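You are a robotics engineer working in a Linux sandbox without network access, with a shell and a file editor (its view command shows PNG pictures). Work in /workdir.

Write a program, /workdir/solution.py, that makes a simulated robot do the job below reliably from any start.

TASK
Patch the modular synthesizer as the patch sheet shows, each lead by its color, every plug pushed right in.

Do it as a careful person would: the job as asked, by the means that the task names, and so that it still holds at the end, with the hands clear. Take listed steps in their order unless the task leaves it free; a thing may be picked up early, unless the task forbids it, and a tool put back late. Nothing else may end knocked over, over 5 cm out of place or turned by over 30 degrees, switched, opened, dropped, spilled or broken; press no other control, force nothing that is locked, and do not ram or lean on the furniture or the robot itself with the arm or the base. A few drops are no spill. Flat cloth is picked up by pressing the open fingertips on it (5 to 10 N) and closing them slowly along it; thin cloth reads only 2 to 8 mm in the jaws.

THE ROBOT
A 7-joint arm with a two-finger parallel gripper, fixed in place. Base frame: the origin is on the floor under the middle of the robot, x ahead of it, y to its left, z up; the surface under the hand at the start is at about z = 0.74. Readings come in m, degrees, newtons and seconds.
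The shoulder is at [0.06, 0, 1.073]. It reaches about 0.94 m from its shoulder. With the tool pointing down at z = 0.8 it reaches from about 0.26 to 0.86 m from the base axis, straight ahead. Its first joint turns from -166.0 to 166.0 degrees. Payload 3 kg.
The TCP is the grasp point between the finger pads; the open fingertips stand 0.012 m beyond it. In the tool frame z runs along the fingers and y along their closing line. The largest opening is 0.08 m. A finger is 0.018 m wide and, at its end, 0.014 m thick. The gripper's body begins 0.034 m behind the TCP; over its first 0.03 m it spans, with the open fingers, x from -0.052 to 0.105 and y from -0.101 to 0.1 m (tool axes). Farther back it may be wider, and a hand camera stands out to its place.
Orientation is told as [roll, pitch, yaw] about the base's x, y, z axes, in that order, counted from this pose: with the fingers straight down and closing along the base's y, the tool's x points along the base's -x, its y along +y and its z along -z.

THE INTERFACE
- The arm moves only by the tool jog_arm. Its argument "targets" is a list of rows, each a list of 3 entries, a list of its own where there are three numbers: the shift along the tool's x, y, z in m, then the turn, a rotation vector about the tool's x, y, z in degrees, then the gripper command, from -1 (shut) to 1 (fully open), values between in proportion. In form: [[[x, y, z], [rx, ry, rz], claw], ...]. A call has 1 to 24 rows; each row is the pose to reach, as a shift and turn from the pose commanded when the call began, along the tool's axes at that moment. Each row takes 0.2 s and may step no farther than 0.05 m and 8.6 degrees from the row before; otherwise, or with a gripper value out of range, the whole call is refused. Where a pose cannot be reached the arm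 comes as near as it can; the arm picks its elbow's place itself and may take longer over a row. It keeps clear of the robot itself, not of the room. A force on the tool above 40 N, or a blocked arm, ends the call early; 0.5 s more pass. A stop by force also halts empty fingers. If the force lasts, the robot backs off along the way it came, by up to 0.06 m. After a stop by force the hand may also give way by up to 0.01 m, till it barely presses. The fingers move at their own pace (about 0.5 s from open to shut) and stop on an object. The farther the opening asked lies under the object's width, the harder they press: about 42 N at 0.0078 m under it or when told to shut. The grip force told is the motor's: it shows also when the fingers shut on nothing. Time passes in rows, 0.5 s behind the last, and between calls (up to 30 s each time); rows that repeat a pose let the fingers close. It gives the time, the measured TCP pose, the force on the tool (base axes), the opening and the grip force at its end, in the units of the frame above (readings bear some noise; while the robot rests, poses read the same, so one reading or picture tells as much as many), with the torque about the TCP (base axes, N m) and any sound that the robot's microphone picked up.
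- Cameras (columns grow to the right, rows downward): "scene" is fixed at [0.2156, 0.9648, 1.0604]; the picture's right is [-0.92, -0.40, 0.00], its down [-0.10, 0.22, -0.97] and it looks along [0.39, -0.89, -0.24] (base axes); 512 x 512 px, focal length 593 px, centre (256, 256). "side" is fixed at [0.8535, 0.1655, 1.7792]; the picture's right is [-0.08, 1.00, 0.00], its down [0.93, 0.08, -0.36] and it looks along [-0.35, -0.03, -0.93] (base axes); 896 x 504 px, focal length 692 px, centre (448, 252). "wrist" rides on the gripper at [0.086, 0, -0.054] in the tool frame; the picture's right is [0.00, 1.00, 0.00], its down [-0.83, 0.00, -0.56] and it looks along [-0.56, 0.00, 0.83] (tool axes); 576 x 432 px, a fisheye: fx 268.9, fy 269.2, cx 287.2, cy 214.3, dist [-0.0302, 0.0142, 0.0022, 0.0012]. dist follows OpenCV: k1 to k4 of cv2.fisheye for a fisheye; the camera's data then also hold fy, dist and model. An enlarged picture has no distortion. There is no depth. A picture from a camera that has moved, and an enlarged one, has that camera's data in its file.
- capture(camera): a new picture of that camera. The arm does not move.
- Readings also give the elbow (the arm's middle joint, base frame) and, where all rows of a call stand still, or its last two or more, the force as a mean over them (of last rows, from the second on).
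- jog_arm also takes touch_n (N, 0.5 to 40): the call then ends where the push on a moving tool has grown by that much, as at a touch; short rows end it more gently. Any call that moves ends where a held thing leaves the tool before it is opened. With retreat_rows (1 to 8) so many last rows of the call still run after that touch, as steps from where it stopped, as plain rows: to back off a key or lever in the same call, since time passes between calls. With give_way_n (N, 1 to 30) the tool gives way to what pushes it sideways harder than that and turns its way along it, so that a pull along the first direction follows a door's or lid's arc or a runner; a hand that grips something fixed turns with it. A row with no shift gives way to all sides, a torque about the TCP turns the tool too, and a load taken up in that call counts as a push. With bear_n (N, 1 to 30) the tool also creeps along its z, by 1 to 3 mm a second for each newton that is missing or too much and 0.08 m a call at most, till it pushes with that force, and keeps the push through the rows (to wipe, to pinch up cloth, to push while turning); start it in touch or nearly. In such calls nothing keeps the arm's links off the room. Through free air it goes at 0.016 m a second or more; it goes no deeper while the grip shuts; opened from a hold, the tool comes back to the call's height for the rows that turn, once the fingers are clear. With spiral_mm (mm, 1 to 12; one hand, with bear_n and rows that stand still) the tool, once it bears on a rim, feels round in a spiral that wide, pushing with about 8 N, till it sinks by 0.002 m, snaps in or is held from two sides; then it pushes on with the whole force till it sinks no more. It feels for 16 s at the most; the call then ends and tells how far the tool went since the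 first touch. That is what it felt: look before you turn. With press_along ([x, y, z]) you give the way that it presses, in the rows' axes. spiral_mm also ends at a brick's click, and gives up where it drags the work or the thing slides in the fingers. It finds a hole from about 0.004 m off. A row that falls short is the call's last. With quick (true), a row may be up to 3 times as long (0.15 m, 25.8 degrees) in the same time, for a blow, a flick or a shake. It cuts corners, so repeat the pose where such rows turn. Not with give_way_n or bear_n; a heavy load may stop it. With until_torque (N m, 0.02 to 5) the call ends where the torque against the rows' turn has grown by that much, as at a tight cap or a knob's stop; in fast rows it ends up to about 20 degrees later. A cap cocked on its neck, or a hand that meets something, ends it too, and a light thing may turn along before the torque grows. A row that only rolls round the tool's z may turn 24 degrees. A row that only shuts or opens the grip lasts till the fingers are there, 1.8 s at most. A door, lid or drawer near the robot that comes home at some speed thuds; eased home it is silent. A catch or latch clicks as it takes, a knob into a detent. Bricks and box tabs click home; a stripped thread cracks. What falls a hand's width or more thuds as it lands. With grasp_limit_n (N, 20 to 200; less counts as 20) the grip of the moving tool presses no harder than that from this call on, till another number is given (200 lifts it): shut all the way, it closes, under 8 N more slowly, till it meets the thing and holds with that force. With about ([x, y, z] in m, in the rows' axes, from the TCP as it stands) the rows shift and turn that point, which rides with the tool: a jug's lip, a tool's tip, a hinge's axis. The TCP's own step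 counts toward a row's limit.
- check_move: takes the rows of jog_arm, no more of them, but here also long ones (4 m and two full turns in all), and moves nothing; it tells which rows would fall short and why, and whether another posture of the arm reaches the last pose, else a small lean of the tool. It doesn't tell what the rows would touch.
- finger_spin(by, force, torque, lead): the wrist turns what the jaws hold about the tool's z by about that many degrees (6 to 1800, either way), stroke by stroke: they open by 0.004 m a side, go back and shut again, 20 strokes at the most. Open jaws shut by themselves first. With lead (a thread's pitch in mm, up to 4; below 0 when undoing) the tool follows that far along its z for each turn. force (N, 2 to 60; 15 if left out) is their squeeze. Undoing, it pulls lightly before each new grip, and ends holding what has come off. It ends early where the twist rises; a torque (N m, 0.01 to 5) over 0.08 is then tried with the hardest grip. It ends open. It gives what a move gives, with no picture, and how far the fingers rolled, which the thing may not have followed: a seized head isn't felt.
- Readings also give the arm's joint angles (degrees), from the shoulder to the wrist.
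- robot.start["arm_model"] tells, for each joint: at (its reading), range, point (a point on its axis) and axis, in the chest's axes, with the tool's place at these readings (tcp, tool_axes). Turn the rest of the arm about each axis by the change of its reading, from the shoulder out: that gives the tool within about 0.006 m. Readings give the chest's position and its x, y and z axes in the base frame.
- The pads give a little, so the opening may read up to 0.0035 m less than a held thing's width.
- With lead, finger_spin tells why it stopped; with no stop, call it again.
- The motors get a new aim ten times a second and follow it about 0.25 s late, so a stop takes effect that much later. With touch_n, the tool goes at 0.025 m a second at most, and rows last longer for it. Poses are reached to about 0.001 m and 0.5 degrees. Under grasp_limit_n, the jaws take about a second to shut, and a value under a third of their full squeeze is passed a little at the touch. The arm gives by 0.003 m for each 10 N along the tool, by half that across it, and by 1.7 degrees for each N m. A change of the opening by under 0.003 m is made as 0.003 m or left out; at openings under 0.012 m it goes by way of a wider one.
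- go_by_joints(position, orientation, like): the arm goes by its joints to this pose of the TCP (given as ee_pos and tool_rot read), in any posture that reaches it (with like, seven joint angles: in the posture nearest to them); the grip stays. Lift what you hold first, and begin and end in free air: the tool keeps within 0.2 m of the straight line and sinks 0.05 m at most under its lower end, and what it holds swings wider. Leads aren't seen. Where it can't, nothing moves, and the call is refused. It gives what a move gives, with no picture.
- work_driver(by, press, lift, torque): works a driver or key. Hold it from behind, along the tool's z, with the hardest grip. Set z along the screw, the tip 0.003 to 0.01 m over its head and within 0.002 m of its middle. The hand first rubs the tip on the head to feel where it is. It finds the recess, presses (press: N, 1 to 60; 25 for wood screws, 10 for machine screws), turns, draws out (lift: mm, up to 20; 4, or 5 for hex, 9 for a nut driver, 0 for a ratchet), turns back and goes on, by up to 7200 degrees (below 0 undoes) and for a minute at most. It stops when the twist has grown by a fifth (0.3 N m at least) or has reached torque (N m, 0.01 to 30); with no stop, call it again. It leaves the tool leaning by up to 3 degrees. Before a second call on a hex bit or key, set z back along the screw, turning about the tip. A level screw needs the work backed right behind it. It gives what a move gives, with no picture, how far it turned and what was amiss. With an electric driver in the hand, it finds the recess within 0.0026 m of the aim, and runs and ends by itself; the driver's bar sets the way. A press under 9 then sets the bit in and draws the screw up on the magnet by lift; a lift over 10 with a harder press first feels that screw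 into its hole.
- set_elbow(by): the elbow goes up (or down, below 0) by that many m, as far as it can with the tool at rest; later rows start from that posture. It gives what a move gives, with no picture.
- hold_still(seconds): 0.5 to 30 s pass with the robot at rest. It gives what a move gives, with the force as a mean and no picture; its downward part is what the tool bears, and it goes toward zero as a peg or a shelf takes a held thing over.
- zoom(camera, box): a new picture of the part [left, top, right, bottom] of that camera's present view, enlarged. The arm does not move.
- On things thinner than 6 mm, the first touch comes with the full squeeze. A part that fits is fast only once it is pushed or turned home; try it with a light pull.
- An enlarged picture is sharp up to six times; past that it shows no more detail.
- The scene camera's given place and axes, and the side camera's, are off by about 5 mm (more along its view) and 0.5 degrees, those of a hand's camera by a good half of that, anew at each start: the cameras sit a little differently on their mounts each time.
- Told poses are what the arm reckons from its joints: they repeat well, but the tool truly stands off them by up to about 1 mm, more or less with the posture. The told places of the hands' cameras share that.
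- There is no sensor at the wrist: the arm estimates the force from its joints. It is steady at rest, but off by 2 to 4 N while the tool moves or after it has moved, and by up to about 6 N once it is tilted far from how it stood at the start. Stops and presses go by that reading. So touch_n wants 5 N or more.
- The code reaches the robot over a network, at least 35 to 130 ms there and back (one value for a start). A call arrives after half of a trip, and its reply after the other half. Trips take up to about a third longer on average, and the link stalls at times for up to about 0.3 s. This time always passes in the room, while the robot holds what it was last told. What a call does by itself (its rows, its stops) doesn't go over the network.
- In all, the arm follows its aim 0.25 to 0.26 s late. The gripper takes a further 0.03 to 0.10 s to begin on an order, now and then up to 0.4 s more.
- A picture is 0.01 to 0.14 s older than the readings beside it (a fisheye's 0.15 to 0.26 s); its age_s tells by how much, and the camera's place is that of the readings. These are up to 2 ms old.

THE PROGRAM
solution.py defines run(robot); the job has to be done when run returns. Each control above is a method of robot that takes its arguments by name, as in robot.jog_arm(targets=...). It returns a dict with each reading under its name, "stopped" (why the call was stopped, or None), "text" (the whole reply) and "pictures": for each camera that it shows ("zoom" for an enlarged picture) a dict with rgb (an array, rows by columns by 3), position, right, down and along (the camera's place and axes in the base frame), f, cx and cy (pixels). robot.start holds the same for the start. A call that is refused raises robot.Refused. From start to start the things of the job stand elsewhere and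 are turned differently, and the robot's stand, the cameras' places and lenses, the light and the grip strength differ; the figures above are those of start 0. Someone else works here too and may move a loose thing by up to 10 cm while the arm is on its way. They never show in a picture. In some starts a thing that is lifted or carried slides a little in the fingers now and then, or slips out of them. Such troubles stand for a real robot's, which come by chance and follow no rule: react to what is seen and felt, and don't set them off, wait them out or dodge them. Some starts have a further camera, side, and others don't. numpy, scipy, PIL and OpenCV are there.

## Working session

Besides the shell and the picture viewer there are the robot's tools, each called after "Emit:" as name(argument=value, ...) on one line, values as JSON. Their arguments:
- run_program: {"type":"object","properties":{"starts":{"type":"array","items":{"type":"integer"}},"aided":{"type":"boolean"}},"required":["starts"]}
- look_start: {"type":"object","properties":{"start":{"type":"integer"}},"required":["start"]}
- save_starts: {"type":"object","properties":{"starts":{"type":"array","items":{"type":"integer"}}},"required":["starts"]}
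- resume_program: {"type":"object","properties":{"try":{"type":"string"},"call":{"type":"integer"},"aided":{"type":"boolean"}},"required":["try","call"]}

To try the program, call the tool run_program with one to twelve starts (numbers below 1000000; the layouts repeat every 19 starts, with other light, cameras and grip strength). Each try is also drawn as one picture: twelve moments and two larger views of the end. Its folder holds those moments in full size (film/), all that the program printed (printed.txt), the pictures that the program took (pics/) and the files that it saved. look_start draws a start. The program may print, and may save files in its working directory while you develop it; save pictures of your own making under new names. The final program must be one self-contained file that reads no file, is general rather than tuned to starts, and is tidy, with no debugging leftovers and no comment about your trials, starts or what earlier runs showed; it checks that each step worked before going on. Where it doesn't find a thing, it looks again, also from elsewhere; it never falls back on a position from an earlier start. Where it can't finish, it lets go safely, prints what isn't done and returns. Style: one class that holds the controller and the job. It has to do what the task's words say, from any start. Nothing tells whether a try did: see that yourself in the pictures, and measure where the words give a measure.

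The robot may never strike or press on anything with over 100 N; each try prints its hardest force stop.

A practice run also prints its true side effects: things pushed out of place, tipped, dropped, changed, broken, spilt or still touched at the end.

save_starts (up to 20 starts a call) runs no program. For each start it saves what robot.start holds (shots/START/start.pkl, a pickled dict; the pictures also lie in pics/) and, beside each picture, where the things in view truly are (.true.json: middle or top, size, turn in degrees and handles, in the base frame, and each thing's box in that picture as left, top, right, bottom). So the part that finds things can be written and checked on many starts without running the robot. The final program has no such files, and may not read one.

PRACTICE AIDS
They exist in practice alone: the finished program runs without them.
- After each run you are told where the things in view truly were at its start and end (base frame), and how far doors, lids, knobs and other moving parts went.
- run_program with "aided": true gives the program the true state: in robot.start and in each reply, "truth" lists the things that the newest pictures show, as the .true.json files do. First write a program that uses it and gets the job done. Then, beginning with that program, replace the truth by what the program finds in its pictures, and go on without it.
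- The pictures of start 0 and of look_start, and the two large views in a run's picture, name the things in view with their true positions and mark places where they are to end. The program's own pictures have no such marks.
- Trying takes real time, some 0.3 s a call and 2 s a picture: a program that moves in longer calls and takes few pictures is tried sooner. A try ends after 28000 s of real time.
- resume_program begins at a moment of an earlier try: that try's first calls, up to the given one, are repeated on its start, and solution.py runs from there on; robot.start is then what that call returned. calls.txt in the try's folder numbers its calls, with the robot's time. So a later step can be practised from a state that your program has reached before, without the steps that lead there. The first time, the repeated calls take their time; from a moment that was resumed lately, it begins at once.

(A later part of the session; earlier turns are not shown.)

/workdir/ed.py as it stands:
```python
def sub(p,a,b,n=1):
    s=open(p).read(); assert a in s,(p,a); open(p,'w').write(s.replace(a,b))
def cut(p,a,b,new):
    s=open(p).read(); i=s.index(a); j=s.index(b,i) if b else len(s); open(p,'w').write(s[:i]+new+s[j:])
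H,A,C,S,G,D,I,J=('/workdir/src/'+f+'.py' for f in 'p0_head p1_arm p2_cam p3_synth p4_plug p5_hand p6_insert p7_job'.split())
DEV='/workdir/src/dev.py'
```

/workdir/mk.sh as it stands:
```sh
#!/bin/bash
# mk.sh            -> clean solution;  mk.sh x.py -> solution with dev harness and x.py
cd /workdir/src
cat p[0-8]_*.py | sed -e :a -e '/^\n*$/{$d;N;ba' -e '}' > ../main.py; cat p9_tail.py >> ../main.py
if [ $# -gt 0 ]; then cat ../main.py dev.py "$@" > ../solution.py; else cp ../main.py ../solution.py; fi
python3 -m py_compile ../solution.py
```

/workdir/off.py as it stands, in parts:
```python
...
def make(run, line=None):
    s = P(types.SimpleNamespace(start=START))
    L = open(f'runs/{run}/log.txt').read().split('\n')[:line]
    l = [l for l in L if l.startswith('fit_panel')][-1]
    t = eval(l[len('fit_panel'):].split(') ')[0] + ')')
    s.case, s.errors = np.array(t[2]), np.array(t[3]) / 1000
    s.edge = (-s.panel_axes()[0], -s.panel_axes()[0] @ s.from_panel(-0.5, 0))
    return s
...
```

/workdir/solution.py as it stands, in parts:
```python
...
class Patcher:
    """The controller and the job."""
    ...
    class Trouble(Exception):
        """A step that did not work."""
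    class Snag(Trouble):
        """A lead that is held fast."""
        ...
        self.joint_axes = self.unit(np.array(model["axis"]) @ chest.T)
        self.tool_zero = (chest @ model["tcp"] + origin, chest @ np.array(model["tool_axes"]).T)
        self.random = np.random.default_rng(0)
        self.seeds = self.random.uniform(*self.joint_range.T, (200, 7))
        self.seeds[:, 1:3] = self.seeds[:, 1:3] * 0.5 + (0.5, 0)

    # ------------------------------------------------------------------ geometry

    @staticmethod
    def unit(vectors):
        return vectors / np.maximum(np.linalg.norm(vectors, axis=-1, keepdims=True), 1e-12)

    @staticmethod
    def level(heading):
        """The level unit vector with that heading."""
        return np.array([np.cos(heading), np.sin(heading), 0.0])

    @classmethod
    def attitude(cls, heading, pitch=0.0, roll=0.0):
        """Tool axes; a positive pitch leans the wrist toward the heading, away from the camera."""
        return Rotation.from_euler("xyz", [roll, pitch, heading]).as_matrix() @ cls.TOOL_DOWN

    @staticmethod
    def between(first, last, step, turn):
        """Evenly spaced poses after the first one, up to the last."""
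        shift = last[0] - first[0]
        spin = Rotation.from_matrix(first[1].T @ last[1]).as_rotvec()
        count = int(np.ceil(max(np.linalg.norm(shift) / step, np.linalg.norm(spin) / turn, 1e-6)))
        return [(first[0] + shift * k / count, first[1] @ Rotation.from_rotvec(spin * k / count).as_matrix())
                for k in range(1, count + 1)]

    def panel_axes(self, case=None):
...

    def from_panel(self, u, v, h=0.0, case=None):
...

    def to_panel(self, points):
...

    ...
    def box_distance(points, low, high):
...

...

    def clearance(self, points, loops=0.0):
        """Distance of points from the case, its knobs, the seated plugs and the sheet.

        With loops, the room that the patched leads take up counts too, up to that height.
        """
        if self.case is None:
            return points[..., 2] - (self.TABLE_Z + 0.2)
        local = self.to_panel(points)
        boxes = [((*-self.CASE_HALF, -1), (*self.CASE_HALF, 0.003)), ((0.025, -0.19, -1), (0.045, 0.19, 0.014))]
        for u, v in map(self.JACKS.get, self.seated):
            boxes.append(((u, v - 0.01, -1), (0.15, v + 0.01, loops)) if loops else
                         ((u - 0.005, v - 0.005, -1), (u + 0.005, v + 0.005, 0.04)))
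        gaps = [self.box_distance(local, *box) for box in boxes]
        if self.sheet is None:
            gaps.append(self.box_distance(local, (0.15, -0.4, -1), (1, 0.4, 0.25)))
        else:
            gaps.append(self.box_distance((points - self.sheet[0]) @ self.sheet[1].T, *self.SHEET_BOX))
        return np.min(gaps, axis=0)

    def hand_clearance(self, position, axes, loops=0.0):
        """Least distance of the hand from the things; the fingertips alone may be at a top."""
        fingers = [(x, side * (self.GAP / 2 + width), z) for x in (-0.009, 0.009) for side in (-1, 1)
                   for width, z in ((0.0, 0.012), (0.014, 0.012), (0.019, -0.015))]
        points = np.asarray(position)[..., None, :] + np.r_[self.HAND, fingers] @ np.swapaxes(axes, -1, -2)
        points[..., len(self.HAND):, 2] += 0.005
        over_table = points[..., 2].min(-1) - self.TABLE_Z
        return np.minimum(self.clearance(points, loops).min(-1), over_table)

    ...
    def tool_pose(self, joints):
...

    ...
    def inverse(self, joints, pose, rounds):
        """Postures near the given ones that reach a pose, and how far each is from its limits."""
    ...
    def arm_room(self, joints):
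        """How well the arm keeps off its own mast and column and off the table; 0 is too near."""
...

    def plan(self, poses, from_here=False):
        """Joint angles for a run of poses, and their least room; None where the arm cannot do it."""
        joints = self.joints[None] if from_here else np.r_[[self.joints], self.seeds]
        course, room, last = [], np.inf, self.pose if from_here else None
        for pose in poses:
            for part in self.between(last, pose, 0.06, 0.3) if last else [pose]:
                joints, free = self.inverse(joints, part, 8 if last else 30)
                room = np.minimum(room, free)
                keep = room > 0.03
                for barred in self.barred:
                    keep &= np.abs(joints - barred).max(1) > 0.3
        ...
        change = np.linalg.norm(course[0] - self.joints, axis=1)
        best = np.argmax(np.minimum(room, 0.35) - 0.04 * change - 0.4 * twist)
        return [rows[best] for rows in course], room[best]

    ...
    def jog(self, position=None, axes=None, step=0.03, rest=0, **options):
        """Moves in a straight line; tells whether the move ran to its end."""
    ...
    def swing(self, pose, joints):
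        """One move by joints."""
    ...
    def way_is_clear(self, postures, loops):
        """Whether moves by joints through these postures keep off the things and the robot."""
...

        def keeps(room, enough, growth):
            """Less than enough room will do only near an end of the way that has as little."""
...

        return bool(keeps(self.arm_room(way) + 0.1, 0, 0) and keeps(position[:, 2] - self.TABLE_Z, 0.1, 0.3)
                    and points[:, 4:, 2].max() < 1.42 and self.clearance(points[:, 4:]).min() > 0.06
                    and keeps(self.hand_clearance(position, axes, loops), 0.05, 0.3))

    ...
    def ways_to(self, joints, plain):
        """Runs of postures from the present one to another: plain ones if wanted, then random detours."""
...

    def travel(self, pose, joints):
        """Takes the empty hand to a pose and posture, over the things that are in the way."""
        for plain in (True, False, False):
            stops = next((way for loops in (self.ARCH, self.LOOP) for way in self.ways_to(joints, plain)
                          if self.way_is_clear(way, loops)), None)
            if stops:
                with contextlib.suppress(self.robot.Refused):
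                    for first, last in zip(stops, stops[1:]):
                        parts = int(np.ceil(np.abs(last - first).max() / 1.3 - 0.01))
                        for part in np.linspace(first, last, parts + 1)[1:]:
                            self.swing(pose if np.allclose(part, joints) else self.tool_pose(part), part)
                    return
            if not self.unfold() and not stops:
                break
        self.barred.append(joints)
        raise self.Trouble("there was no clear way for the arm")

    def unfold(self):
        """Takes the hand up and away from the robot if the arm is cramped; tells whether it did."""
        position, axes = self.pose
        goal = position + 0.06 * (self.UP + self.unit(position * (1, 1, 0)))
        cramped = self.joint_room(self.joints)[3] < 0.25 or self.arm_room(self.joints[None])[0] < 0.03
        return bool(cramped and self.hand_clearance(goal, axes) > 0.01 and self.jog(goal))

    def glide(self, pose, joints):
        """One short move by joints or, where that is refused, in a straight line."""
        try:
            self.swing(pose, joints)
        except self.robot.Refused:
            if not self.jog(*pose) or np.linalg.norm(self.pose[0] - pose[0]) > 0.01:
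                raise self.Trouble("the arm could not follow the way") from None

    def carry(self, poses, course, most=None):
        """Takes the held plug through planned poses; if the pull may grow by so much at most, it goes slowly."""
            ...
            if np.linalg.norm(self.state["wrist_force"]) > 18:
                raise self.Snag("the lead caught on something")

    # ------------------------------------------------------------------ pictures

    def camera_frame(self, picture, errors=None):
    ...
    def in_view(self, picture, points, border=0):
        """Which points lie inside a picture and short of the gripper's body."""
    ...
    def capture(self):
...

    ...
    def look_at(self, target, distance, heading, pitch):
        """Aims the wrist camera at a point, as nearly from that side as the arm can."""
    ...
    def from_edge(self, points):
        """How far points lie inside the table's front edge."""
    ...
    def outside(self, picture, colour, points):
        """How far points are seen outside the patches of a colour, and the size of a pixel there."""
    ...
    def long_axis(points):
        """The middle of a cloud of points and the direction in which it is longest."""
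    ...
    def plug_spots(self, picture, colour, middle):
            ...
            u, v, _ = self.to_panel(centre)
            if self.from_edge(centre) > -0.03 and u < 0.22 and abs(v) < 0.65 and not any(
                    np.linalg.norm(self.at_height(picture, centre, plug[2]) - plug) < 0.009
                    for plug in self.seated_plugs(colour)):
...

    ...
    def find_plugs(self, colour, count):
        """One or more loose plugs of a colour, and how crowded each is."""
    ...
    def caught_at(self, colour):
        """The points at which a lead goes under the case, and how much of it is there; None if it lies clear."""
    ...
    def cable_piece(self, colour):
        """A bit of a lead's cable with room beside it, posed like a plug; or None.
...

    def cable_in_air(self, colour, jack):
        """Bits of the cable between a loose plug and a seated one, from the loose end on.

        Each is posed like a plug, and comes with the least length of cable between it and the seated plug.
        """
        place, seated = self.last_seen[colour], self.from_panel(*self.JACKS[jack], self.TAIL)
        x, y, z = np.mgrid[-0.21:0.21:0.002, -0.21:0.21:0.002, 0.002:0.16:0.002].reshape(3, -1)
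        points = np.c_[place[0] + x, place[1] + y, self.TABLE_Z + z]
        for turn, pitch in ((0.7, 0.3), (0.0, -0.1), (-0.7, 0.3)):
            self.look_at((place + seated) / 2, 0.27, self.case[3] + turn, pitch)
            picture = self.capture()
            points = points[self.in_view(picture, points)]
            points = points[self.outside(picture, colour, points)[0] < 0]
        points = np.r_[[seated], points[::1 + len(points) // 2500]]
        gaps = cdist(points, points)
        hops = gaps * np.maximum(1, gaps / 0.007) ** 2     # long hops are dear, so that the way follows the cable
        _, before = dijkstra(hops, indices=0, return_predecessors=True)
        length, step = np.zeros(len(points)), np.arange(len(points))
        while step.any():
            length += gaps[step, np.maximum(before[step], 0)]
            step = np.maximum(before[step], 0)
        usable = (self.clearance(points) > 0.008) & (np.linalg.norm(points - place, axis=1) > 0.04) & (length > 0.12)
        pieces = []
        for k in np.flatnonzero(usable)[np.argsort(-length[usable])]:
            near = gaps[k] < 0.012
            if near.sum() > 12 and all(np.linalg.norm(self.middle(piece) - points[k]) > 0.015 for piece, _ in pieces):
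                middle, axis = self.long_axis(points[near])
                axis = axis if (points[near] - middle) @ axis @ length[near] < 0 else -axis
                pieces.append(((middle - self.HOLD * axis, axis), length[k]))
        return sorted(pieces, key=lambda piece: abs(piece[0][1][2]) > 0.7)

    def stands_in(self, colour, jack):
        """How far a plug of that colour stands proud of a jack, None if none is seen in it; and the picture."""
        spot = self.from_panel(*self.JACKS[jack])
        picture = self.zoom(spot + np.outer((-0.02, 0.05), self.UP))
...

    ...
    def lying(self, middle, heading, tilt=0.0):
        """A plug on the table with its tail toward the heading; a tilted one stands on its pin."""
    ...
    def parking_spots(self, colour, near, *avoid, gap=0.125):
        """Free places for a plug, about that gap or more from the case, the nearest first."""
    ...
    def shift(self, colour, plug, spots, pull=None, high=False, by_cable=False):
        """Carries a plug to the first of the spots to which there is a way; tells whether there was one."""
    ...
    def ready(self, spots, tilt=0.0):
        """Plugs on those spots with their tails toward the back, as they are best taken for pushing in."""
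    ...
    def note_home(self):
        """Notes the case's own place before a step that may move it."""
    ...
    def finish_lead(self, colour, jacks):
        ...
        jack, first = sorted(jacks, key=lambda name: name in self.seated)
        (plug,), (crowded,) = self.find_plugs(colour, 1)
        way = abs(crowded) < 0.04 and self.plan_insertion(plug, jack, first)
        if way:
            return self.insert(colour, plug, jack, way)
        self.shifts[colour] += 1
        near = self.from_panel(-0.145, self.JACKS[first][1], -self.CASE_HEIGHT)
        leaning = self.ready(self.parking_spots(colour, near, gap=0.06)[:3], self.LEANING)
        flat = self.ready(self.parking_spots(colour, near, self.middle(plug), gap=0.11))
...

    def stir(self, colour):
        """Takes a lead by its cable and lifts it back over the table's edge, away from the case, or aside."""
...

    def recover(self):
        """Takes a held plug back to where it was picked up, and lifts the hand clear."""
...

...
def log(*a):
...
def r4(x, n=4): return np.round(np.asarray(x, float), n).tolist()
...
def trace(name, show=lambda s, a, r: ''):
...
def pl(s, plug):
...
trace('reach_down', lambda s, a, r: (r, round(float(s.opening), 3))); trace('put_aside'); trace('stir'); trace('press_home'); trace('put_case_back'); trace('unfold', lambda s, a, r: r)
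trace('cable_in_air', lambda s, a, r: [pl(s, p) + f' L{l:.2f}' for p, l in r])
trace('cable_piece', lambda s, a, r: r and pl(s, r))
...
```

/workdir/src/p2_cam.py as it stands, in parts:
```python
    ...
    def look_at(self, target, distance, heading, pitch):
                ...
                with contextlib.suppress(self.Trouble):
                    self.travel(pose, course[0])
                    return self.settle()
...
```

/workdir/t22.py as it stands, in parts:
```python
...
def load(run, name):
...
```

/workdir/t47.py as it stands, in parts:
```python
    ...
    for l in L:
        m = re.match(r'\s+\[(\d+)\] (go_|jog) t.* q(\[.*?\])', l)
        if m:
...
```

```bash
cd /workdir; cat > e24.py <<'EOF'
from ed import *
# ---- sheet prints are no plugs
sub(H, '''    def clearance(self, points, loops=0.0):''', '''    def sheet_distance(self, points):
        """Distance of points from the sheet or, until that is found, from where it may stand."""
        if self.sheet is None:
            return self.box_distance(self.to_panel(points), (0.15, -0.4, -1), (1, 0.4, 0.25))
        return self.box_distance((points - self.sheet[0]) @ self.sheet[1].T, *self.SHEET_BOX)

    def clearance(self, points, loops=0.0):''')
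cut(H, '''        gaps = [self.box_distance(local, *box) for box in boxes]''', '''    def hand_clearance''',
'''        return np.min([self.box_distance(local, *box) for box in boxes] + [self.sheet_distance(points)], axis=0)

''')
sub(G, '''            if self.from_edge(centre) > -0.03 and u < 0.22 and abs(v) < 0.65 and not any(
''', '''            printed = self.sheet_distance(np.linspace(centre, picture["position"], 40)).min() < 0.01
            if self.from_edge(centre) > -0.03 and u < 0.22 and abs(v) < 0.65 and not printed and not any(
''')

# ---- hauling in
cut(G, '''    def cable_in_air(self, colour, jack):''', '''    def stands_in''', '''    def cable_in_air(self, colour, jack):
        """Points in the lead of a seated plug, and the least length of cable between each and that plug."""
        place, seated = self.last_seen[colour], self.from_panel(*self.JACKS[jack], self.TAIL)
        x, y, z = np.mgrid[-0.21:0.21:0.002, -0.21:0.21:0.002, 0.002:0.16:0.002].reshape(3, -1)
        points = np.c_[place[0] + x, place[1] + y, self.TABLE_Z + z]
        for turn, pitch in ((0.7, 0.3), (0.0, -0.1), (-0.7, 0.3)):
            self.look_at((place + seated) / 2, 0.27, self.case[3] + turn, pitch)
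            picture = self.capture()
            points = points[self.in_view(picture, points)]
            points = points[self.outside(picture, colour, points)[0] < 0]
        points = points[self.sheet_distance(points) > 0.02]
        points = np.r_[[seated], points[::1 + len(points) // 2500]]
        gaps = cdist(points, points)
        hops = gaps * np.maximum(1, gaps / 0.007) ** 2     # long hops are dear, so that the way follows the cable
        _, before = dijkstra(hops, indices=0, return_predecessors=True)
        lengths, step = np.zeros(len(points)), np.arange(len(points))
        while step.any():
            lengths += gaps[step, np.maximum(before[step], 0)]
            step = np.maximum(before[step], 0)
        return points, lengths

    def cable_pieces(self, points, lengths, usable):
        """Bits of a cable that can be taken, from the loose end on, each posed like a plug and with its length."""
        usable = usable & (self.clearance(points) > 0.008) & (lengths > 0.12)
        pieces = []
        for point, length in zip(points[usable][np.argsort(-lengths[usable])], np.sort(lengths[usable])[::-1]):
            near = np.linalg.norm(points - point, axis=1) < 0.012
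            if near.sum() > 12 and all(np.linalg.norm(self.middle(piece) - point) > 0.015 for piece, _ in pieces):
                middle, axis = self.long_axis(points[near])
                axis = axis if (points[near] - middle) @ axis @ lengths[near] < 0 else -axis
                pieces.append(((middle - self.HOLD * axis, axis), length))
        return sorted(pieces, key=lambda piece: abs(piece[0][1][2]) > 0.7)

''')
cut(J, '''    def stir(self, colour):''', '''    def recover(self):''', '''    def moves_of_loose_lead(self, colour):
        """Bits of a lying cable and where to lay them: back from the table's edge, or else aside."""
        place = self.last_seen[colour]
        self.look_at(place, 0.32, self.case[3], 0.4)
        self.overview = self.capture()
        piece = not self.caught_at(colour) and self.cable_piece(colour)
        if not piece:
            return []
        middle = self.middle(piece)
        if self.from_edge(middle) < 0.03:
            spots = self.parking_spots(colour, middle + 0.1 * self.panel_axes()[0], gap=0.06)[:2]
            return [(piece, [self.lying(spot, self.case[3] + turn) for spot in spots for turn in (1.4, -1.4)], True)]
        spots = self.parking_spots(colour, middle + 0.1 * self.unit(middle - place), middle, place)
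        return [(piece, self.ready(spots), False)]

    def moves_of_seated_lead(self, colour, jack):
        """Bits of a cable in the air and where to let go of them, so that its loose plug lands before the case.

        A lead that hangs over the table's edge is lifted till it is clear of that; another is drawn to the front.
        """
        self.note_home()
        points, lengths = self.cable_in_air(colour, jack)
        inside = self.from_edge(points)
        hanging = (inside < 0.015).sum() > 12
        usable = inside > 0.01 if hanging else np.linalg.norm(points - self.last_seen[colour], axis=1) > 0.04
        back, hole, moves = self.panel_axes()[0], self.from_panel(*self.JACKS[jack]), []
        for piece, length in self.cable_pieces(points, lengths, usable):
            if hanging:
                height = np.clip(self.LEAD - length - 0.06, 0.04, length - 0.01) - self.CASE_HEIGHT
                goals = [self.from_panel(u, self.JACKS[jack][1], height) for u in (-0.085, -0.1)]
                axis = piece[1]
            else:
                goals = [hole - np.clip(min(length - 0.01, self.from_edge(hole) - 0.06), 0.11, 0.17) * back]
                axis = self.unit(self.unit(piece[1] * (1, 1, 0)) + back)
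            moves.append((piece, [(goal - self.HOLD * axis, axis) for goal in goals], False))
        return moves

    def stir(self, colour):
        """Takes a lead by its cable and lays it anew."""
        self.last_seen.setdefault(colour, self.from_panel(-0.14, 0, -self.CASE_HEIGHT))
        jack = next((jack for jack, held in self.seated.items() if held == colour), None)
        moves = self.moves_of_seated_lead(colour, jack) if jack else self.moves_of_loose_lead(colour)
        if not any(self.shift(colour, piece, spots, high=high, by_cable=True) for piece, spots, high in moves):
            raise self.Trouble("no way was found to take its cable")
        if jack:
            self.last_seen[colour] = self.from_panel(-0.15, self.JACKS[jack][1], -self.CASE_HEIGHT)

''')
sub(J, '''        (plug,), (crowded,) = self.find_plugs(colour, 1)
''', '''        try:
            (plug,), (crowded,) = self.find_plugs(colour, 1)
        except self.Trouble:
            return self.stir(colour)
        if self.from_edge(self.middle(plug)) < 0.01:
            return self.stir(colour)
''')

# ---- the folded elbow
sub(A, '''    def plan(self, poses, from_here=False):''', '''    @staticmethod
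    def fold_room(joints):
        """How much more the elbow may fold in a move by joints; that depends on how the forearm is turned."""
        return 2.915 - 0.14 * np.exp(-((joints[..., 4] + 1.83) / 1.2) ** 2) - joints[..., 3]

    def eased(self, pose, joints):
        """A pose and its posture or, if that is too folded for a move by joints, ones a little farther out."""
        for _ in range(6):
            farther = (pose[0] + 0.01 * self.unit(pose[0] * (1, 1, 0)) + 0.005 * self.UP, pose[1])
            if self.fold_room(joints) > 0 or self.hand_clearance(*farther) < 0.015:
                break
            pose, joints = farther, self.inverse(joints[None], farther, 8)[0][0]
        return pose, joints

    def plan(self, poses, from_here=False):''')
sub(A, '''        best = np.argmax(np.minimum(room, 0.35) - 0.04 * change - 0.4 * twist)
''', '''        folded = np.maximum(-self.fold_room(np.array(course)).min(0), 0)
        best = np.argmax(np.minimum(room, 0.35) - 0.04 * change - 0.4 * twist - folded)
''')
sub(A, '''        return bool(keeps(self.arm_room(way) + 0.1, 0, 0) and keeps(position[:, 2] - self.TABLE_Z, 0.1, 0.3)
''', '''        return bool(keeps(self.arm_room(way) + 0.1, 0, 0) and keeps(self.fold_room(way) + 0.02, 0, 0)
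                    and keeps(position[:, 2] - self.TABLE_Z, 0.1, 0.3)
''')
cut(A, '''    def travel(self, pose, joints):''', '''    def unfold(self):''', '''    def travel(self, pose, joints):
        """Takes the empty hand to a pose and posture, over the things that are in the way."""
        near, posture = self.eased(pose, joints)
        for plain in (True, False, False):
            stops = next((way for loops in (self.ARCH, self.LOOP) for way in self.ways_to(posture, plain)
                          if self.way_is_clear(way, loops)), None)
            if stops:
                with contextlib.suppress(self.robot.Refused):
                    for first, last in zip(stops, stops[1:]):
                        parts = int(np.ceil(np.abs(last - first).max() / 1.3 - 0.01))
                        for part in np.linspace(first, last, parts + 1)[1:]:
                            self.swing(near if np.allclose(part, posture) else self.tool_pose(part), part)
                    return self.arrive(pose)
            if not self.unfold() and not stops:
                break
        self.barred.append(joints)
        raise self.Trouble("there was no clear way for the arm")

    def arrive(self, pose):
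        """Goes the rest of the way to a pose in a straight line."""
        if np.linalg.norm(self.pose[0] - pose[0]) > 0.005:
            if not self.jog(*pose) or np.linalg.norm(self.pose[0] - pose[0]) > 0.01:
                raise self.Trouble("the arm could not follow the way")

''')
cut(A, '''    def glide(self, pose, joints):''', '''    def carry(''', '''    def glide(self, pose, joints):
        """One short move to a pose or near it, by joints or, where that is refused, in a straight line."""
        try:
            self.swing(*self.eased(pose, joints))
        except self.robot.Refused:
            self.arrive(pose)

''')
sub(A, '''                raise self.Snag("the lead caught on something")
''', '''                raise self.Snag("the lead caught on something")
        if poses:
            self.arrive(poses[-1])
''')
sub(DEV, '''trace('cable_in_air', lambda s, a, r: [pl(s, p) + f' L{l:.2f}' for p, l in r])''',
 '''trace('cable_in_air', lambda s, a, r: (len(r[0]), round(float(r[1].max()), 2), int((s.from_edge(r[0]) < 0.015).sum())))
trace('cable_pieces', lambda s, a, r: [pl(s, p) + f' L{l:.2f}' for p, l in r])
_eased = Patcher.eased
def eased(s, pose, joints):
    r = _eased(s, pose, joints)
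    if r[0] is not pose or s.fold_room(joints) < 0: log('   [eased]', r4(np.linalg.norm(r[0][0] - pose[0]), 3), r4(np.degrees([s.fold_room(joints), s.fold_room(r[1])]), 1))
    return r
Patcher.eased = eased''')
EOF
python3 e24.py && ./mk.sh && awk 'length>120' solution.py; wc -l solution.py; grep -n "overview" src/p*.py
```

```text
1730 solution.py
src/p0_head.py:99:        self.overview = None        # the last wide picture of loose plugs
src/p4_plug.py:170:                self.overview = wide
src/p4_plug.py:175:        """A grid of points round a lead in the overview, and which of them each colour covers."""
src/p4_plug.py:176:        points, rgb, seen = self.top_view(self.overview, self.last_seen[colour], 0.25)
src/p4_plug.py:178:        seen &= self.case_distance(self.at_height(self.overview, points, self.case[2])) > 0
src/p4_plug.py:192:        tops = self.at_height(self.overview, points, self.case[2])
src/p5_hand.py:134:        points, rgb, seen = self.top_view(self.overview, self.from_panel(-0.1, 0), 0.6, 0.002)
src/p7_job.py:113:        self.overview = self.capture()
```

```bash
cd /workdir; python3 - <<'EOF'
from ed import *
sub(C, "self.travel(pose, course[0])", "self.travel(*self.eased(pose, course[0]))")
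EOF
./mk.sh; cat > t51.py <<'EOF'
import re, glob, numpy as np
from off import *
ok, bad = pickle.load(open('ref.pkl', 'rb'))
s = make('044_start109')
A = np.radians([n for _, n in ok]); B = np.radians([b[1] for b in bad])
print('ok', len(A), (s.fold_room(A) < 0).sum(), (s.fold_room(A) < -0.02).sum(), 'bad', len(B), (s.fold_room(B) < 0).sum())
for run in sorted(glob.glob('runs/044*')):
    s = make(run[5:]); L = open(run + '/log.txt').read().split('\n'); seen = set()
    for i, l in enumerate(L):
        if 'REFUSED' in l and 'go_by' in l:
            p, r, q = eval(l[l.index('[['):]); q = np.radians(q)
            if tuple(p) in seen: continue
            seen.add(tuple(p))
            q0 = eval(re.findall(r' q(\[.*?\])', '\n'.join(L[:i]))[-1])
            pose = s.tool_pose(q); e = s.eased(pose, q)
            print(run[5:], q0, np.degrees(q).round().astype(int).tolist(), 'fold', np.degrees([s.fold_room(np.radians(q0)), s.fold_room(q), s.fold_room(e[1])]).round(1), 'by', np.linalg.norm(e[0][0] - pose[0]).round(3))
EOF
python3 t51.py
```

```text
ok 18818 534 350 bad 216 144
044_start100 [24, -42, 56, 160, 62, 36, -44] [-5, -42, 52, 160, 66, 48, -77] fold [7.  7.4 7.4] by 0.0
044_start100 [88, -28, 19, 166, 75, 20, -11] [60, -32, 48, 168, 41, 42, 54] fold [ 1.  -1.3  0.4] by 0.011
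044_start100 [32, -18, 59, 155, 22, 44, 13] [38, -41, 60, 168, 47, 50, -44] fold [11.8 -0.9  0.8] by 0.011
044_start100 [-52, 70, 117, 152, -46, 94, 42] [-57, 78, 100, 164, -86, 69, 45] fold [11.2 -4.5  1.2] by 0.034
044_start100 [-70, 40, 114, 166, -63, 32, 35] [-52, 85, 69, 160, -146, 47, 58] fold [-4.5  1.8  1.8] by 0.0
044_start100 [-62, 76, 82, 168, -134, 42, 58] [-66, 61, 98, 166, -93, 51, 38] fold [-7.7 -6.3  0.7] by 0.045
044_start100 [10, -38, 44, 162, 59, 39, -68] [36, -47, 55, 165, 61, 37, -34] fold [5.  2.3 2.3] by 0.0
044_start109 [120, -63, -90, 166, -134, 50, 89] [110, -63, -70, 166, -113, 48, 78] fold [-5.7 -7.2  0. ] by 0.045
044_start109 [124, -83, -80, 160, -61, 97, 60] [110, -92, -75, 168, -59, 107, 57] fold [ 1.7 -6.4  1.6] by 0.045
044_start109 [128, -62, -88, 165, -132, 56, 94] [119, -63, -69, 165, -112, 54, 84] fold [-4.8 -6.2  1. ] by 0.045
044_start109 [-39, 95, 85, 171, -141, 91, 85] [-35, 97, 105, 170, -122, 97, 83] fold [-10.1 -10.8   0.2] by 0.067
044_start109 [-56, 57, 122, 154, -35, 81, 53] [-56, 51, 110, 165, -77, 52, 71] fold [10.2 -4.4  1.1] by 0.034
044_start109 [-66, 38, 120, 166, -67, 38, 67] [-36, 60, 80, 163, -142, 61, 107] fold [-4.9 -1.5  1.2] by 0.022
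044_start109 [-64, 67, 120, 154, -42, 90, 43] [-72, 74, 102, 167, -84, 65, 45] fold [ 9.5 -7.5  0. ] by 0.045
044_start109 [-90, 38, 122, 170, -58, 30, 32] [-70, 83, 68, 163, -147, 44, 56] fold [-8.  -1.2  0.9] by 0.022
044_start109 [-50, 92, 81, 174, -144, 82, 81] [-40, 98, 123, 168, -104, 95, 76] fold [-12.8  -8.7   0.7] by 0.056
044_start119 [-50, 45, 99, 166, -134, 40, 104] [-73, 43, 127, 167, -109, 28, 90] fold [-5.7 -8.   0.9] by 0.056
044_start119 [-53, 70, 118, 152, -45, 94, 42] [-57, 78, 100, 164, -86, 69, 45] fold [11.3 -4.8  0.8] by 0.034
044_start119 [-62, 76, 82, 167, -134, 43, 58] [-65, 61, 99, 165, -93, 51, 38] fold [-6.7 -6.1  0.9] by 0.045
044_start119 [-75, 72, 81, 165, -133, 36, 56] [-89, 68, 119, 166, -83, 35, 37] fold [-4.8 -6.2  1.7] by 0.045
044_start119 [25, -42, 56, 160, 62, 36, -43] [-5, -42, 51, 160, 66, 48, -77] fold [7.  7.3 7.3] by 0.0
044_start119 [11, -38, 44, 162, 60, 39, -67] [36, -48, 55, 165, 61, 37, -34] fold [5. 2. 2.] by 0.0
044_start128 [120, -63, -89, 166, -134, 51, 89] [111, -64, -70, 166, -113, 49, 79] fold [-5.7 -7.1  0.1] by 0.045
044_start128 [122, -72, -67, 158, -50, 89, 56] [112, -69, -73, 168, -69, 76, 14] fold [ 4.8 -6.9  0.8] by 0.045
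044_start128 [120, -83, -80, 161, -61, 98, 58] [103, -92, -74, 168, -60, 109, 50] fold [ 0.7 -6.4  1.5] by 0.045
044_start128 [1, -19, 40, 158, -142, -22, -75] [-45, 11, 82, 166, -107, 8, -67] fold [ 3.  -6.7 -2.7] by 0.067
044_start128 [-77, 77, 121, 162, -57, 86, 27] [-71, 77, 81, 166, -96, 75, 34] fold [ 0.1 -6.9  1.2] by 0.056
044_start128 [-47, 43, 101, 165, -131, 41, 107] [-69, 41, 127, 166, -108, 30, 93] fold [-4.9 -6.6  0.6] by 0.045
044_start128 [-56, 57, 122, 154, -35, 81, 54] [-56, 51, 110, 165, -77, 52, 72] fold [10.2 -4.3  1.2] by 0.034
044_start128 [-66, 38, 120, 166, -67, 38, 67] [-35, 60, 80, 162, -142, 61, 108] fold [-4.9 -1.5  1.2] by 0.022
044_start128 [-49, 94, 81, 174, -144, 85, 80] [-38, 99, 123, 167, -105, 98, 76] fold [-12.8  -8.2   1.1] by 0.056
044_start128 [-35, 78, 89, 152, -73, 79, 91] [-48, 83, 97, 162, -97, 77, 78] fold [ 8.5 -2.6  1. ] by 0.022
044_start128 [-50, 63, 99, 162, -89, 59, 79] [-63, 84, 93, 167, -124, 57, 61] fold [-2.6 -7.4  1. ] by 0.056
044_start128 [-78, 59, 87, 168, -137, 29, 71] [-96, 52, 113, 170, -107, 17, 58] fold [ -7.4 -11.5  -1.3] by 0.067
044_start81 [25, -41, 56, 160, 61, 36, -43] [-5, -42, 52, 160, 66, 48, -77] fold [7.  7.4 7.4] by 0.0
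044_start81 [-46, 59, 105, 162, -82, 58, 65] [-37, 67, 77, 161, -147, 55, 93] fold [-2.2  0.7  0.7] by 0.0
044_start81 [-52, 90, 82, 172, -140, 70, 70] [-46, 95, 120, 167, -103, 81, 65] fold [-11.2  -8.4   1.1] by 0.056
044_start81 [-21, 82, 89, 166, -135, 83, 94] [-22, 85, 106, 165, -118, 87, 88] fold [-5.6 -5.6  1.6] by 0.045
044_start81 [-53, 70, 118, 152, -45, 94, 41] [-57, 78, 100, 164, -86, 69, 45] fold [11.3 -4.6  1. ] by 0.034
044_start81 [-62, 76, 82, 167, -134, 42, 58] [-66, 61, 98, 165, -93, 51, 38] fold [-6.7 -6.1  0.9] by 0.045
044_start81 [-51, 79, 96, 161, -95, 72, 69] [-62, 84, 92, 163, -124, 55, 58] fold [-1.8 -3.7  1.3] by 0.034
044_start81 [-75, 73, 82, 165, -132, 37, 56] [-88, 70, 119, 166, -84, 37, 38] fold [-4.8 -6.1  1.8] by 0.045
044_start90 [120, -65, -91, 166, -136, 52, 88] [111, -66, -71, 167, -114, 50, 78] fold [-5.5 -7.6  1.4] by 0.056
044_start90 [-55, 88, 116, 162, -65, 88, -83] [-56, 89, 77, 166, -104, 78, -82] fold [-0.7 -7.1  0.9] by 0.056
044_start90 [-39, 89, 85, 171, -140, 86, 88] [-30, 96, 123, 165, -106, 100, 81] fold [-10.2  -6.3   1.1] by 0.045
044_start90 [-56, 58, 122, 154, -36, 82, 53] [-56, 53, 110, 165, -78, 53, 71] fold [10.1 -4.7  0.8] by 0.034
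044_start90 [-65, 38, 119, 166, -67, 39, 66] [-36, 61, 80, 163, -143, 61, 106] fold [-4.9 -1.8  0.8] by 0.022
044_start90 [-49, 84, 83, 173, -143, 76, 86] [-50, 89, 107, 173, -118, 81, 80] fold [-11.9 -13.4  -2.4] by 0.067
044_start90 [-34, 72, 89, 152, -72, 72, 94] [-48, 76, 97, 162, -95, 71, 80] fold [ 8.6 -2.8  0.8] by 0.022
044_start90 [-59, 36, 108, 163, -77, 33, 78] [-64, 78, 94, 166, -123, 51, 62] fold [-2.8 -6.9  1.4] by 0.056
044_start90 [-80, 68, 82, 169, -135, 33, 60] [-92, 63, 107, 172, -106, 27, 49] fold [ -8.6 -13.2  -2.6] by 0.067
```

```bash
cd /workdir; python3 - <<'EOF'
from ed import *
sub(A, '''        near, posture = self.eased(pose, joints)
''', '''        if self.fold_room(self.joints) < 0:
            self.unfold()
        near, posture = self.eased(pose, joints)
''')
EOF
./mk.sh x0.py
```

```text
(no output)
```

Emit:
run_program(starts=[100,109,138,147,157,166])

```text
start 100: the program ran to its end; ended at 1195 s after 828 calls; force stops 0; side effects: none; picture: runs/045_start100/film.png
truly, at the start (base frame, m): yellow patch lead middle [0.466, 0.159, 0.743]; yellow patch plug middle [0.371, 0.107, 0.746], turned -51.0 degrees; yellow patch plug middle [0.395, 0.077, 0.746], turned -51.0 degrees; green patch lead middle [0.107, 0.693, 0.744]; green patch plug middle [0.009, 0.646, 0.746], turned -54.0 degrees; green patch plug middle [0.035, 0.614, 0.746], turned -56.0 degrees; red patch lead middle [0.616, 0.215, 0.743]; red patch plug middle [0.53, 0.15, 0.746], turned -43.0 degrees; red patch plug middle [0.558, 0.124, 0.746], turned -43.0 degrees; blue patch lead middle [0.064, 0.6, 0.743]; blue patch plug middle [-0.016, 0.527, 0.746], turned -37.0 degrees; blue patch plug middle [0.013, 0.503, 0.746],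 turned -37.0 degrees; purple patch lead middle [0.662, 0.156, 0.743]; purple patch plug middle [0.585, 0.081, 0.746], turned -36.0 degrees; purple patch plug middle [0.615, 0.059, 0.746], turned -36.0 degrees; modular synthesizer middle [0.279, 0.42, 0.77], turned -33.0 degrees
truly, at the end (base frame, m): yellow patch lead middle [0.195, 0.547, 0.841]; yellow patch plug middle [0.135, 0.512, 0.798], turned -29.0 degrees; yellow patch plug middle [0.199, 0.471, 0.798], turned 50.0 degrees; green patch lead middle [0.218, 0.48, 0.858]; green patch plug middle [0.145, 0.458, 0.798], turned -32.0 degrees; green patch plug middle [0.241, 0.396, 0.798], turned 28.0 degrees; red patch lead middle [0.309, 0.47, 0.859]; red patch plug middle [0.231, 0.45, 0.798], turned -32.0 degrees; red patch plug middle [0.326, 0.389, 0.798], turned 10.0 degrees; blue patch lead middle [0.393, 0.413, 0.826]; blue patch plug middle [0.358, 0.368, 0.798], turned -17.0 degrees; blue patch plug middle [0.39, 0.347, 0.798], turned 101.0 degrees; purple patch lead middle [0.347, 0.399, 0.853]; purple patch plug middle [0.273, 0.376, 0.798], turned -20.0 degrees; purple patch plug middle [0.369, 0.314, 0.798], turned 23.0 degrees; modular synthesizer middle [0.279, 0.42, 0.77], turned -33.0 degrees
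All leads are patched.

start 109: the program ran to its end; ended at 1747 s after 1168 calls; force stops 1, the hardest at 40 N; side effects: none; picture: runs/045_start109/film.png
truly, at the start (base frame, m): yellow patch lead middle [0.586, 0.302, 0.743]; yellow patch plug middle [0.483, 0.269, 0.746], turned -63.0 degrees; yellow patch plug middle [0.501, 0.236, 0.746], turned -63.0 degrees; green patch lead middle [-0.011, 0.712, 0.743]; green patch plug middle [-0.084, 0.633, 0.746], turned -33.0 degrees; green patch plug middle [-0.052, 0.612, 0.746], turned -33.0 degrees; red patch lead middle [0.405, 0.208, 0.743]; red patch plug middle [0.33, 0.13, 0.746], turned -34.0 degrees; red patch plug middle [0.361, 0.109, 0.746], turned -34.0 degrees; blue patch lead middle [0.069, 0.523, 0.743]; blue patch plug middle [0.06, 0.469, 0.746], turned -68.0 degrees; blue patch plug middle [0.074, 0.434, 0.746], turned -68.0 degrees; purple patch lead middle [0.573, 0.113, 0.743]; purple patch plug middle [0.47, 0.08, 0.746], turned -62.0 degrees; purple patch plug middle [0.488, 0.046, 0.746], turned -62.0 degrees; modular synthesizer middle [0.274, 0.422, 0.77], turned -45.0 degrees
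truly, at the end (base frame, m): yellow patch lead middle [0.214, 0.554, 0.845]; yellow patch plug middle [0.143, 0.535, 0.798], turned -99.0 degrees; yellow patch plug middle [0.199, 0.484, 0.798], turned -33.0 degrees; green patch lead middle [0.229, 0.479, 0.859]; green patch plug middle [0.144, 0.48, 0.798], turned -120.0 degrees; green patch plug middle [0.227, 0.402, 0.798], turned -43.0 degrees; red patch lead middle [0.312, 0.46, 0.845]; red patch plug middle [0.226, 0.458, 0.798], turned -111.0 degrees; red patch plug middle [0.31, 0.38, 0.798], turned -42.0 degrees; blue patch lead middle [0.306, 0.367, 0.802]; blue patch plug middle [0.337, 0.354, 0.798], turned -41.0 degrees; blue patch plug middle [0.365, 0.328, 0.798], turned 35.0 degrees; purple patch lead middle [0.334, 0.383, 0.853]; purple patch plug middle [0.254, 0.376, 0.798], turned -51.0 degrees; purple patch plug middle [0.338, 0.299, 0.798], turned -7.0 degrees; modular synthesizer middle [0.268, 0.419, 0.77], turned -43.0 degrees
blue lead: there was no clear way for the arm
All leads are patched.

start 138: the program ran to its end; ended at 1212 s after 864 calls; force stops 0; side effects: none; picture: runs/045_start138/film.png
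truly, at the start (base frame, m): yellow patch lead middle [0.466, 0.16, 0.743]; yellow patch plug middle [0.371, 0.107, 0.746], turned -51.0 degrees; yellow patch plug middle [0.395, 0.077, 0.746], turned -51.0 degrees; green patch lead middle [0.107, 0.693, 0.744]; green patch plug middle [0.008, 0.646, 0.746], turned -54.0 degrees; green patch plug middle [0.035, 0.615, 0.746], turned -56.0 degrees; red patch lead middle [0.616, 0.216, 0.743]; red patch plug middle [0.53, 0.15, 0.746], turned -43.0 degrees; red patch plug middle [0.558, 0.124, 0.746], turned -43.0 degrees; blue patch lead middle [0.063, 0.6, 0.743]; blue patch plug middle [-0.017, 0.527, 0.746], turned -37.0 degrees; blue patch plug middle [0.013, 0.503, 0.746], turned -37.0 degrees; purple patch lead middle [0.662, 0.156, 0.743]; purple patch plug middle [0.585, 0.081, 0.746], turned -36.0 degrees; purple patch plug middle [0.615, 0.059, 0.746], turned -36.0 degrees; modular synthesizer middle [0.278, 0.42, 0.77], turned -33.0 degrees
truly, at the end (base frame, m): yellow patch lead middle [0.195, 0.547, 0.839]; yellow patch plug middle [0.135, 0.512, 0.798], turned -30.0 degrees; yellow patch plug middle [0.198, 0.471, 0.798], turned 51.0 degrees; green patch lead middle [0.216, 0.481, 0.856]; green patch plug middle [0.145, 0.458, 0.798], turned -32.0 degrees; green patch plug middle [0.241, 0.396, 0.798], turned 47.0 degrees; red patch lead middle [0.308, 0.47, 0.859]; red patch plug middle [0.23, 0.451, 0.798], turned -33.0 degrees; red patch plug middle [0.326, 0.389, 0.798], turned 7.0 degrees; blue patch lead middle [0.394, 0.413, 0.827]; blue patch plug middle [0.358, 0.368, 0.798], turned -19.0 degrees; blue patch plug middle [0.39, 0.348, 0.798], turned 112.0 degrees; purple patch lead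 middle [0.347, 0.399, 0.854]; purple patch plug middle [0.273, 0.376, 0.798], turned -22.0 degrees; purple patch plug middle [0.368, 0.314, 0.798], turned 18.0 degrees; modular synthesizer middle [0.278, 0.42, 0.77], turned -33.0 degrees
All leads are patched.

start 147: the program ran to its end; ended at 1463 s after 1013 calls; force stops 0; side effects: none; picture: runs/045_start147/film.png
truly, at the start (base frame, m): yellow patch lead middle [0.586, 0.302, 0.743]; yellow patch plug middle [0.483, 0.269, 0.746], turned -62.0 degrees; yellow patch plug middle [0.501, 0.236, 0.746], turned -62.0 degrees; green patch lead middle [-0.011, 0.712, 0.743]; green patch plug middle [-0.084, 0.632, 0.746], turned -33.0 degrees; green patch plug middle [-0.052, 0.612, 0.746], turned -33.0 degrees; red patch lead middle [0.405, 0.208, 0.743]; red patch plug middle [0.33, 0.131, 0.746], turned -34.0 degrees; red patch plug middle [0.361, 0.109, 0.746], turned -34.0 degrees; blue patch lead middle [0.069, 0.523, 0.743]; blue patch plug middle [0.06, 0.469, 0.746], turned -68.0 degrees; blue patch plug middle [0.074, 0.434, 0.746], turned -68.0 degrees; purple patch lead middle [0.573, 0.114, 0.743]; purple patch plug middle [0.47, 0.08, 0.746], turned -62.0 degrees; purple patch plug middle [0.488, 0.046, 0.746], turned -62.0 degrees; modular synthesizer middle [0.274, 0.422, 0.77], turned -45.0 degrees
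truly, at the end (base frame, m): yellow patch lead middle [0.23, 0.549, 0.837]; yellow patch plug middle [0.153, 0.543, 0.798], turned -130.0 degrees; yellow patch plug middle [0.206, 0.489, 0.798], turned -35.0 degrees; green patch lead middle [0.236, 0.484, 0.859]; green patch plug middle [0.151, 0.488, 0.798], turned -130.0 degrees; green patch plug middle [0.232, 0.407, 0.798], turned -44.0 degrees; red patch lead middle [0.319, 0.462, 0.843]; red patch plug middle [0.233, 0.462, 0.798], turned -109.0 degrees; red patch plug middle [0.314, 0.382, 0.798], turned -45.0 degrees; blue patch lead middle [0.331, 0.302, 0.82]; blue patch plug middle [0.34, 0.354, 0.798], turned -40.0 degrees; blue patch plug middle [0.367, 0.328, 0.798], turned -3.0 degrees; purple patch lead middle [0.338, 0.385, 0.853]; purple patch plug middle [0.258, 0.38, 0.798], turned -45.0 degrees; purple patch plug middle [0.339, 0.299, 0.798], turned -8.0 degrees; modular synthesizer middle [0.273, 0.422, 0.77], turned -45.0 degrees
blue lead: the fingers did not get it
blue lead: the plug did not find its jack
All leads are patched.

start 157: the program ran to its end; ended at 1313 s after 954 calls; force stops 0; side effects: none; picture: runs/045_start157/film.png
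truly, at the start (base frame, m): yellow patch lead middle [0.466, 0.159, 0.743]; yellow patch plug middle [0.371, 0.107, 0.746], turned -51.0 degrees; yellow patch plug middle [0.395, 0.077, 0.746], turned -51.0 degrees; green patch lead middle [0.107, 0.693, 0.744]; green patch plug middle [0.009, 0.646, 0.746], turned -54.0 degrees; green patch plug middle [0.035, 0.614, 0.746], turned -56.0 degrees; red patch lead middle [0.616, 0.215, 0.743]; red patch plug middle [0.53, 0.15, 0.746], turned -43.0 degrees; red patch plug middle [0.558, 0.124, 0.746], turned -43.0 degrees; blue patch lead middle [0.064, 0.6, 0.743]; blue patch plug middle [-0.016, 0.527, 0.746], turned -37.0 degrees; blue patch plug middle [0.013, 0.503, 0.746], turned -37.0 degrees; purple patch lead middle [0.662, 0.156, 0.743]; purple patch plug middle [0.585, 0.081, 0.746], turned -36.0 degrees; purple patch plug middle [0.615, 0.059, 0.746], turned -36.0 degrees; modular synthesizer middle [0.279, 0.42, 0.77], turned -33.0 degrees
truly, at the end (base frame, m): yellow patch lead middle [0.195, 0.546, 0.84]; yellow patch plug middle [0.135, 0.512, 0.798], turned -29.0 degrees; yellow patch plug middle [0.199, 0.471, 0.798], turned 52.0 degrees; green patch lead middle [0.222, 0.479, 0.858]; green patch plug middle [0.145, 0.458, 0.798], turned -33.0 degrees; green patch plug middle [0.241, 0.396, 0.798], turned 12.0 degrees; red patch lead middle [0.309, 0.47, 0.857]; red patch plug middle [0.231, 0.45, 0.798], turned -32.0 degrees; red patch plug middle [0.326, 0.389, 0.798], turned 9.0 degrees; blue patch lead middle [0.394, 0.413, 0.826]; blue patch plug middle [0.358, 0.368, 0.798], turned -18.0 degrees; blue patch plug middle [0.39, 0.347, 0.798], turned 114.0 degrees; purple patch lead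 middle [0.344, 0.396, 0.867]; purple patch plug middle [0.273, 0.376, 0.798], turned -23.0 degrees; purple patch plug middle [0.369, 0.314, 0.798], turned 10.0 degrees; modular synthesizer middle [0.279, 0.42, 0.77], turned -33.0 degrees
purple lead: the plug did not find its jack
All leads are patched.

start 166: the program ran to its end; ended at 1741 s after 1186 calls; force stops 0; side effects: none; picture: runs/045_start166/film.png
truly, at the start (base frame, m): yellow patch lead middle [0.586, 0.302, 0.743]; yellow patch plug middle [0.483, 0.269, 0.746], turned -62.0 degrees; yellow patch plug middle [0.501, 0.236, 0.746], turned -62.0 degrees; green patch lead middle [-0.011, 0.712, 0.743]; green patch plug middle [-0.084, 0.632, 0.746], turned -33.0 degrees; green patch plug middle [-0.052, 0.612, 0.746], turned -33.0 degrees; red patch lead middle [0.405, 0.208, 0.743]; red patch plug middle [0.33, 0.131, 0.746], turned -34.0 degrees; red patch plug middle [0.361, 0.109, 0.746], turned -34.0 degrees; blue patch lead middle [0.069, 0.523, 0.743]; blue patch plug middle [0.06, 0.469, 0.746], turned -68.0 degrees; blue patch plug middle [0.074, 0.434, 0.746], turned -68.0 degrees; purple patch lead middle [0.573, 0.114, 0.743]; purple patch plug middle [0.47, 0.08, 0.746], turned -62.0 degrees; purple patch plug middle [0.488, 0.046, 0.746], turned -62.0 degrees; modular synthesizer middle [0.274, 0.422, 0.77], turned -45.0 degrees
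truly, at the end (base frame, m): yellow patch lead middle [0.217, 0.558, 0.849]; yellow patch plug middle [0.147, 0.539, 0.798], turned -98.0 degrees; yellow patch plug middle [0.202, 0.486, 0.798], turned -33.0 degrees; green patch lead middle [0.233, 0.48, 0.857]; green patch plug middle [0.147, 0.484, 0.798], turned -135.0 degrees; green patch plug middle [0.229, 0.405, 0.798], turned -44.0 degrees; red patch lead middle [0.315, 0.461, 0.842]; red patch plug middle [0.229, 0.46, 0.798], turned -116.0 degrees; red patch plug middle [0.311, 0.381, 0.798], turned -44.0 degrees; blue patch lead middle [0.301, 0.334, 0.813]; blue patch plug middle [0.339, 0.354, 0.798], turned -45.0 degrees; blue patch plug middle [0.366, 0.328, 0.798], turned 71.0 degrees; purple patch lead middle [0.337, 0.385, 0.851]; purple patch plug middle [0.256, 0.378, 0.798], turned -43.0 degrees; purple patch plug middle [0.338, 0.299, 0.798], turned -10.0 degrees; modular synthesizer middle [0.27, 0.42, 0.77], turned -44.0 degrees
All leads are patched.
```

```bash
cd /workdir; cp -r src src_bak10; for r in runs/045*; do echo "$(basename $r) refused $(grep -c REFUSED $r/log.txt) eased $(grep -c '\[eased\]' $r/log.txt) stir $(grep -c '^stir' $r/log.txt)"; done; grep -n -e cable_ -e '^stir' -e TROUBLE runs/045*/log.txt | cut -c1-220
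```

```text
045_start100 refused 6 eased 9 stir 0
045_start109 refused 1 eased 31 stir 0
045_start138 refused 6 eased 9 stir 0
045_start147 refused 1 eased 26 stir 2
045_start157 refused 6 eased 8 stir 0
045_start166 refused 5 eased 34 stir 0
runs/045_start109/log.txt:241:take TROUBLE there was no clear way for the arm
runs/045_start109/log.txt:242:finish_lead TROUBLE there was no clear way for the arm
runs/045_start147/log.txt:192:cable_in_air (1528, 0.27, 0) 
runs/045_start147/log.txt:193:cable_pieces ['[-48, 5, 72] hd-157 tl39 L0.17', '[-62, -6, 80] hd-142 tl-12 L0.16', '[-49, -2, 37] hd-141 tl-30 L0.16', '[-66, -10, 66] hd-129 tl-42 L0.14', '[-40, 7, 57] hd26 tl-76 L0.18', 
runs/045_start147/log.txt:212:stir  
runs/045_start147/log.txt:261:take TROUBLE the fingers did not get it
runs/045_start147/log.txt:262:finish_lead TROUBLE the fingers did not get it
runs/045_start147/log.txt:401:finish_lead TROUBLE the plug did not find its jack
runs/045_start147/log.txt:412:cable_in_air (2134, 0.33, 0) 
runs/045_start147/log.txt:413:cable_pieces ['[-136, -162, -39] hd-71 tl24 L0.30', '[-125, -182, -37] hd-42 tl-9 L0.29', '[-133, -170, -25] hd-64 tl-9 L0.28', '[-131, -173, -17] hd-51 tl4 L0.27', '[-114, -183, -14] hd3 tl
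runs/045_start147/log.txt:432:stir  cpu3
runs/045_start157/log.txt:847:finish_lead TROUBLE the plug did not find its jack
```

Emit:
save_starts(starts=[100,109])

```text
shots/100: start.pkl, pics/000_scene.true.json, pics/000_wrist.true.json, pics/000_side.true.json
shots/109: start.pkl, pics/000_scene.true.json, pics/000_wrist.true.json, pics/000_side.true.json
```

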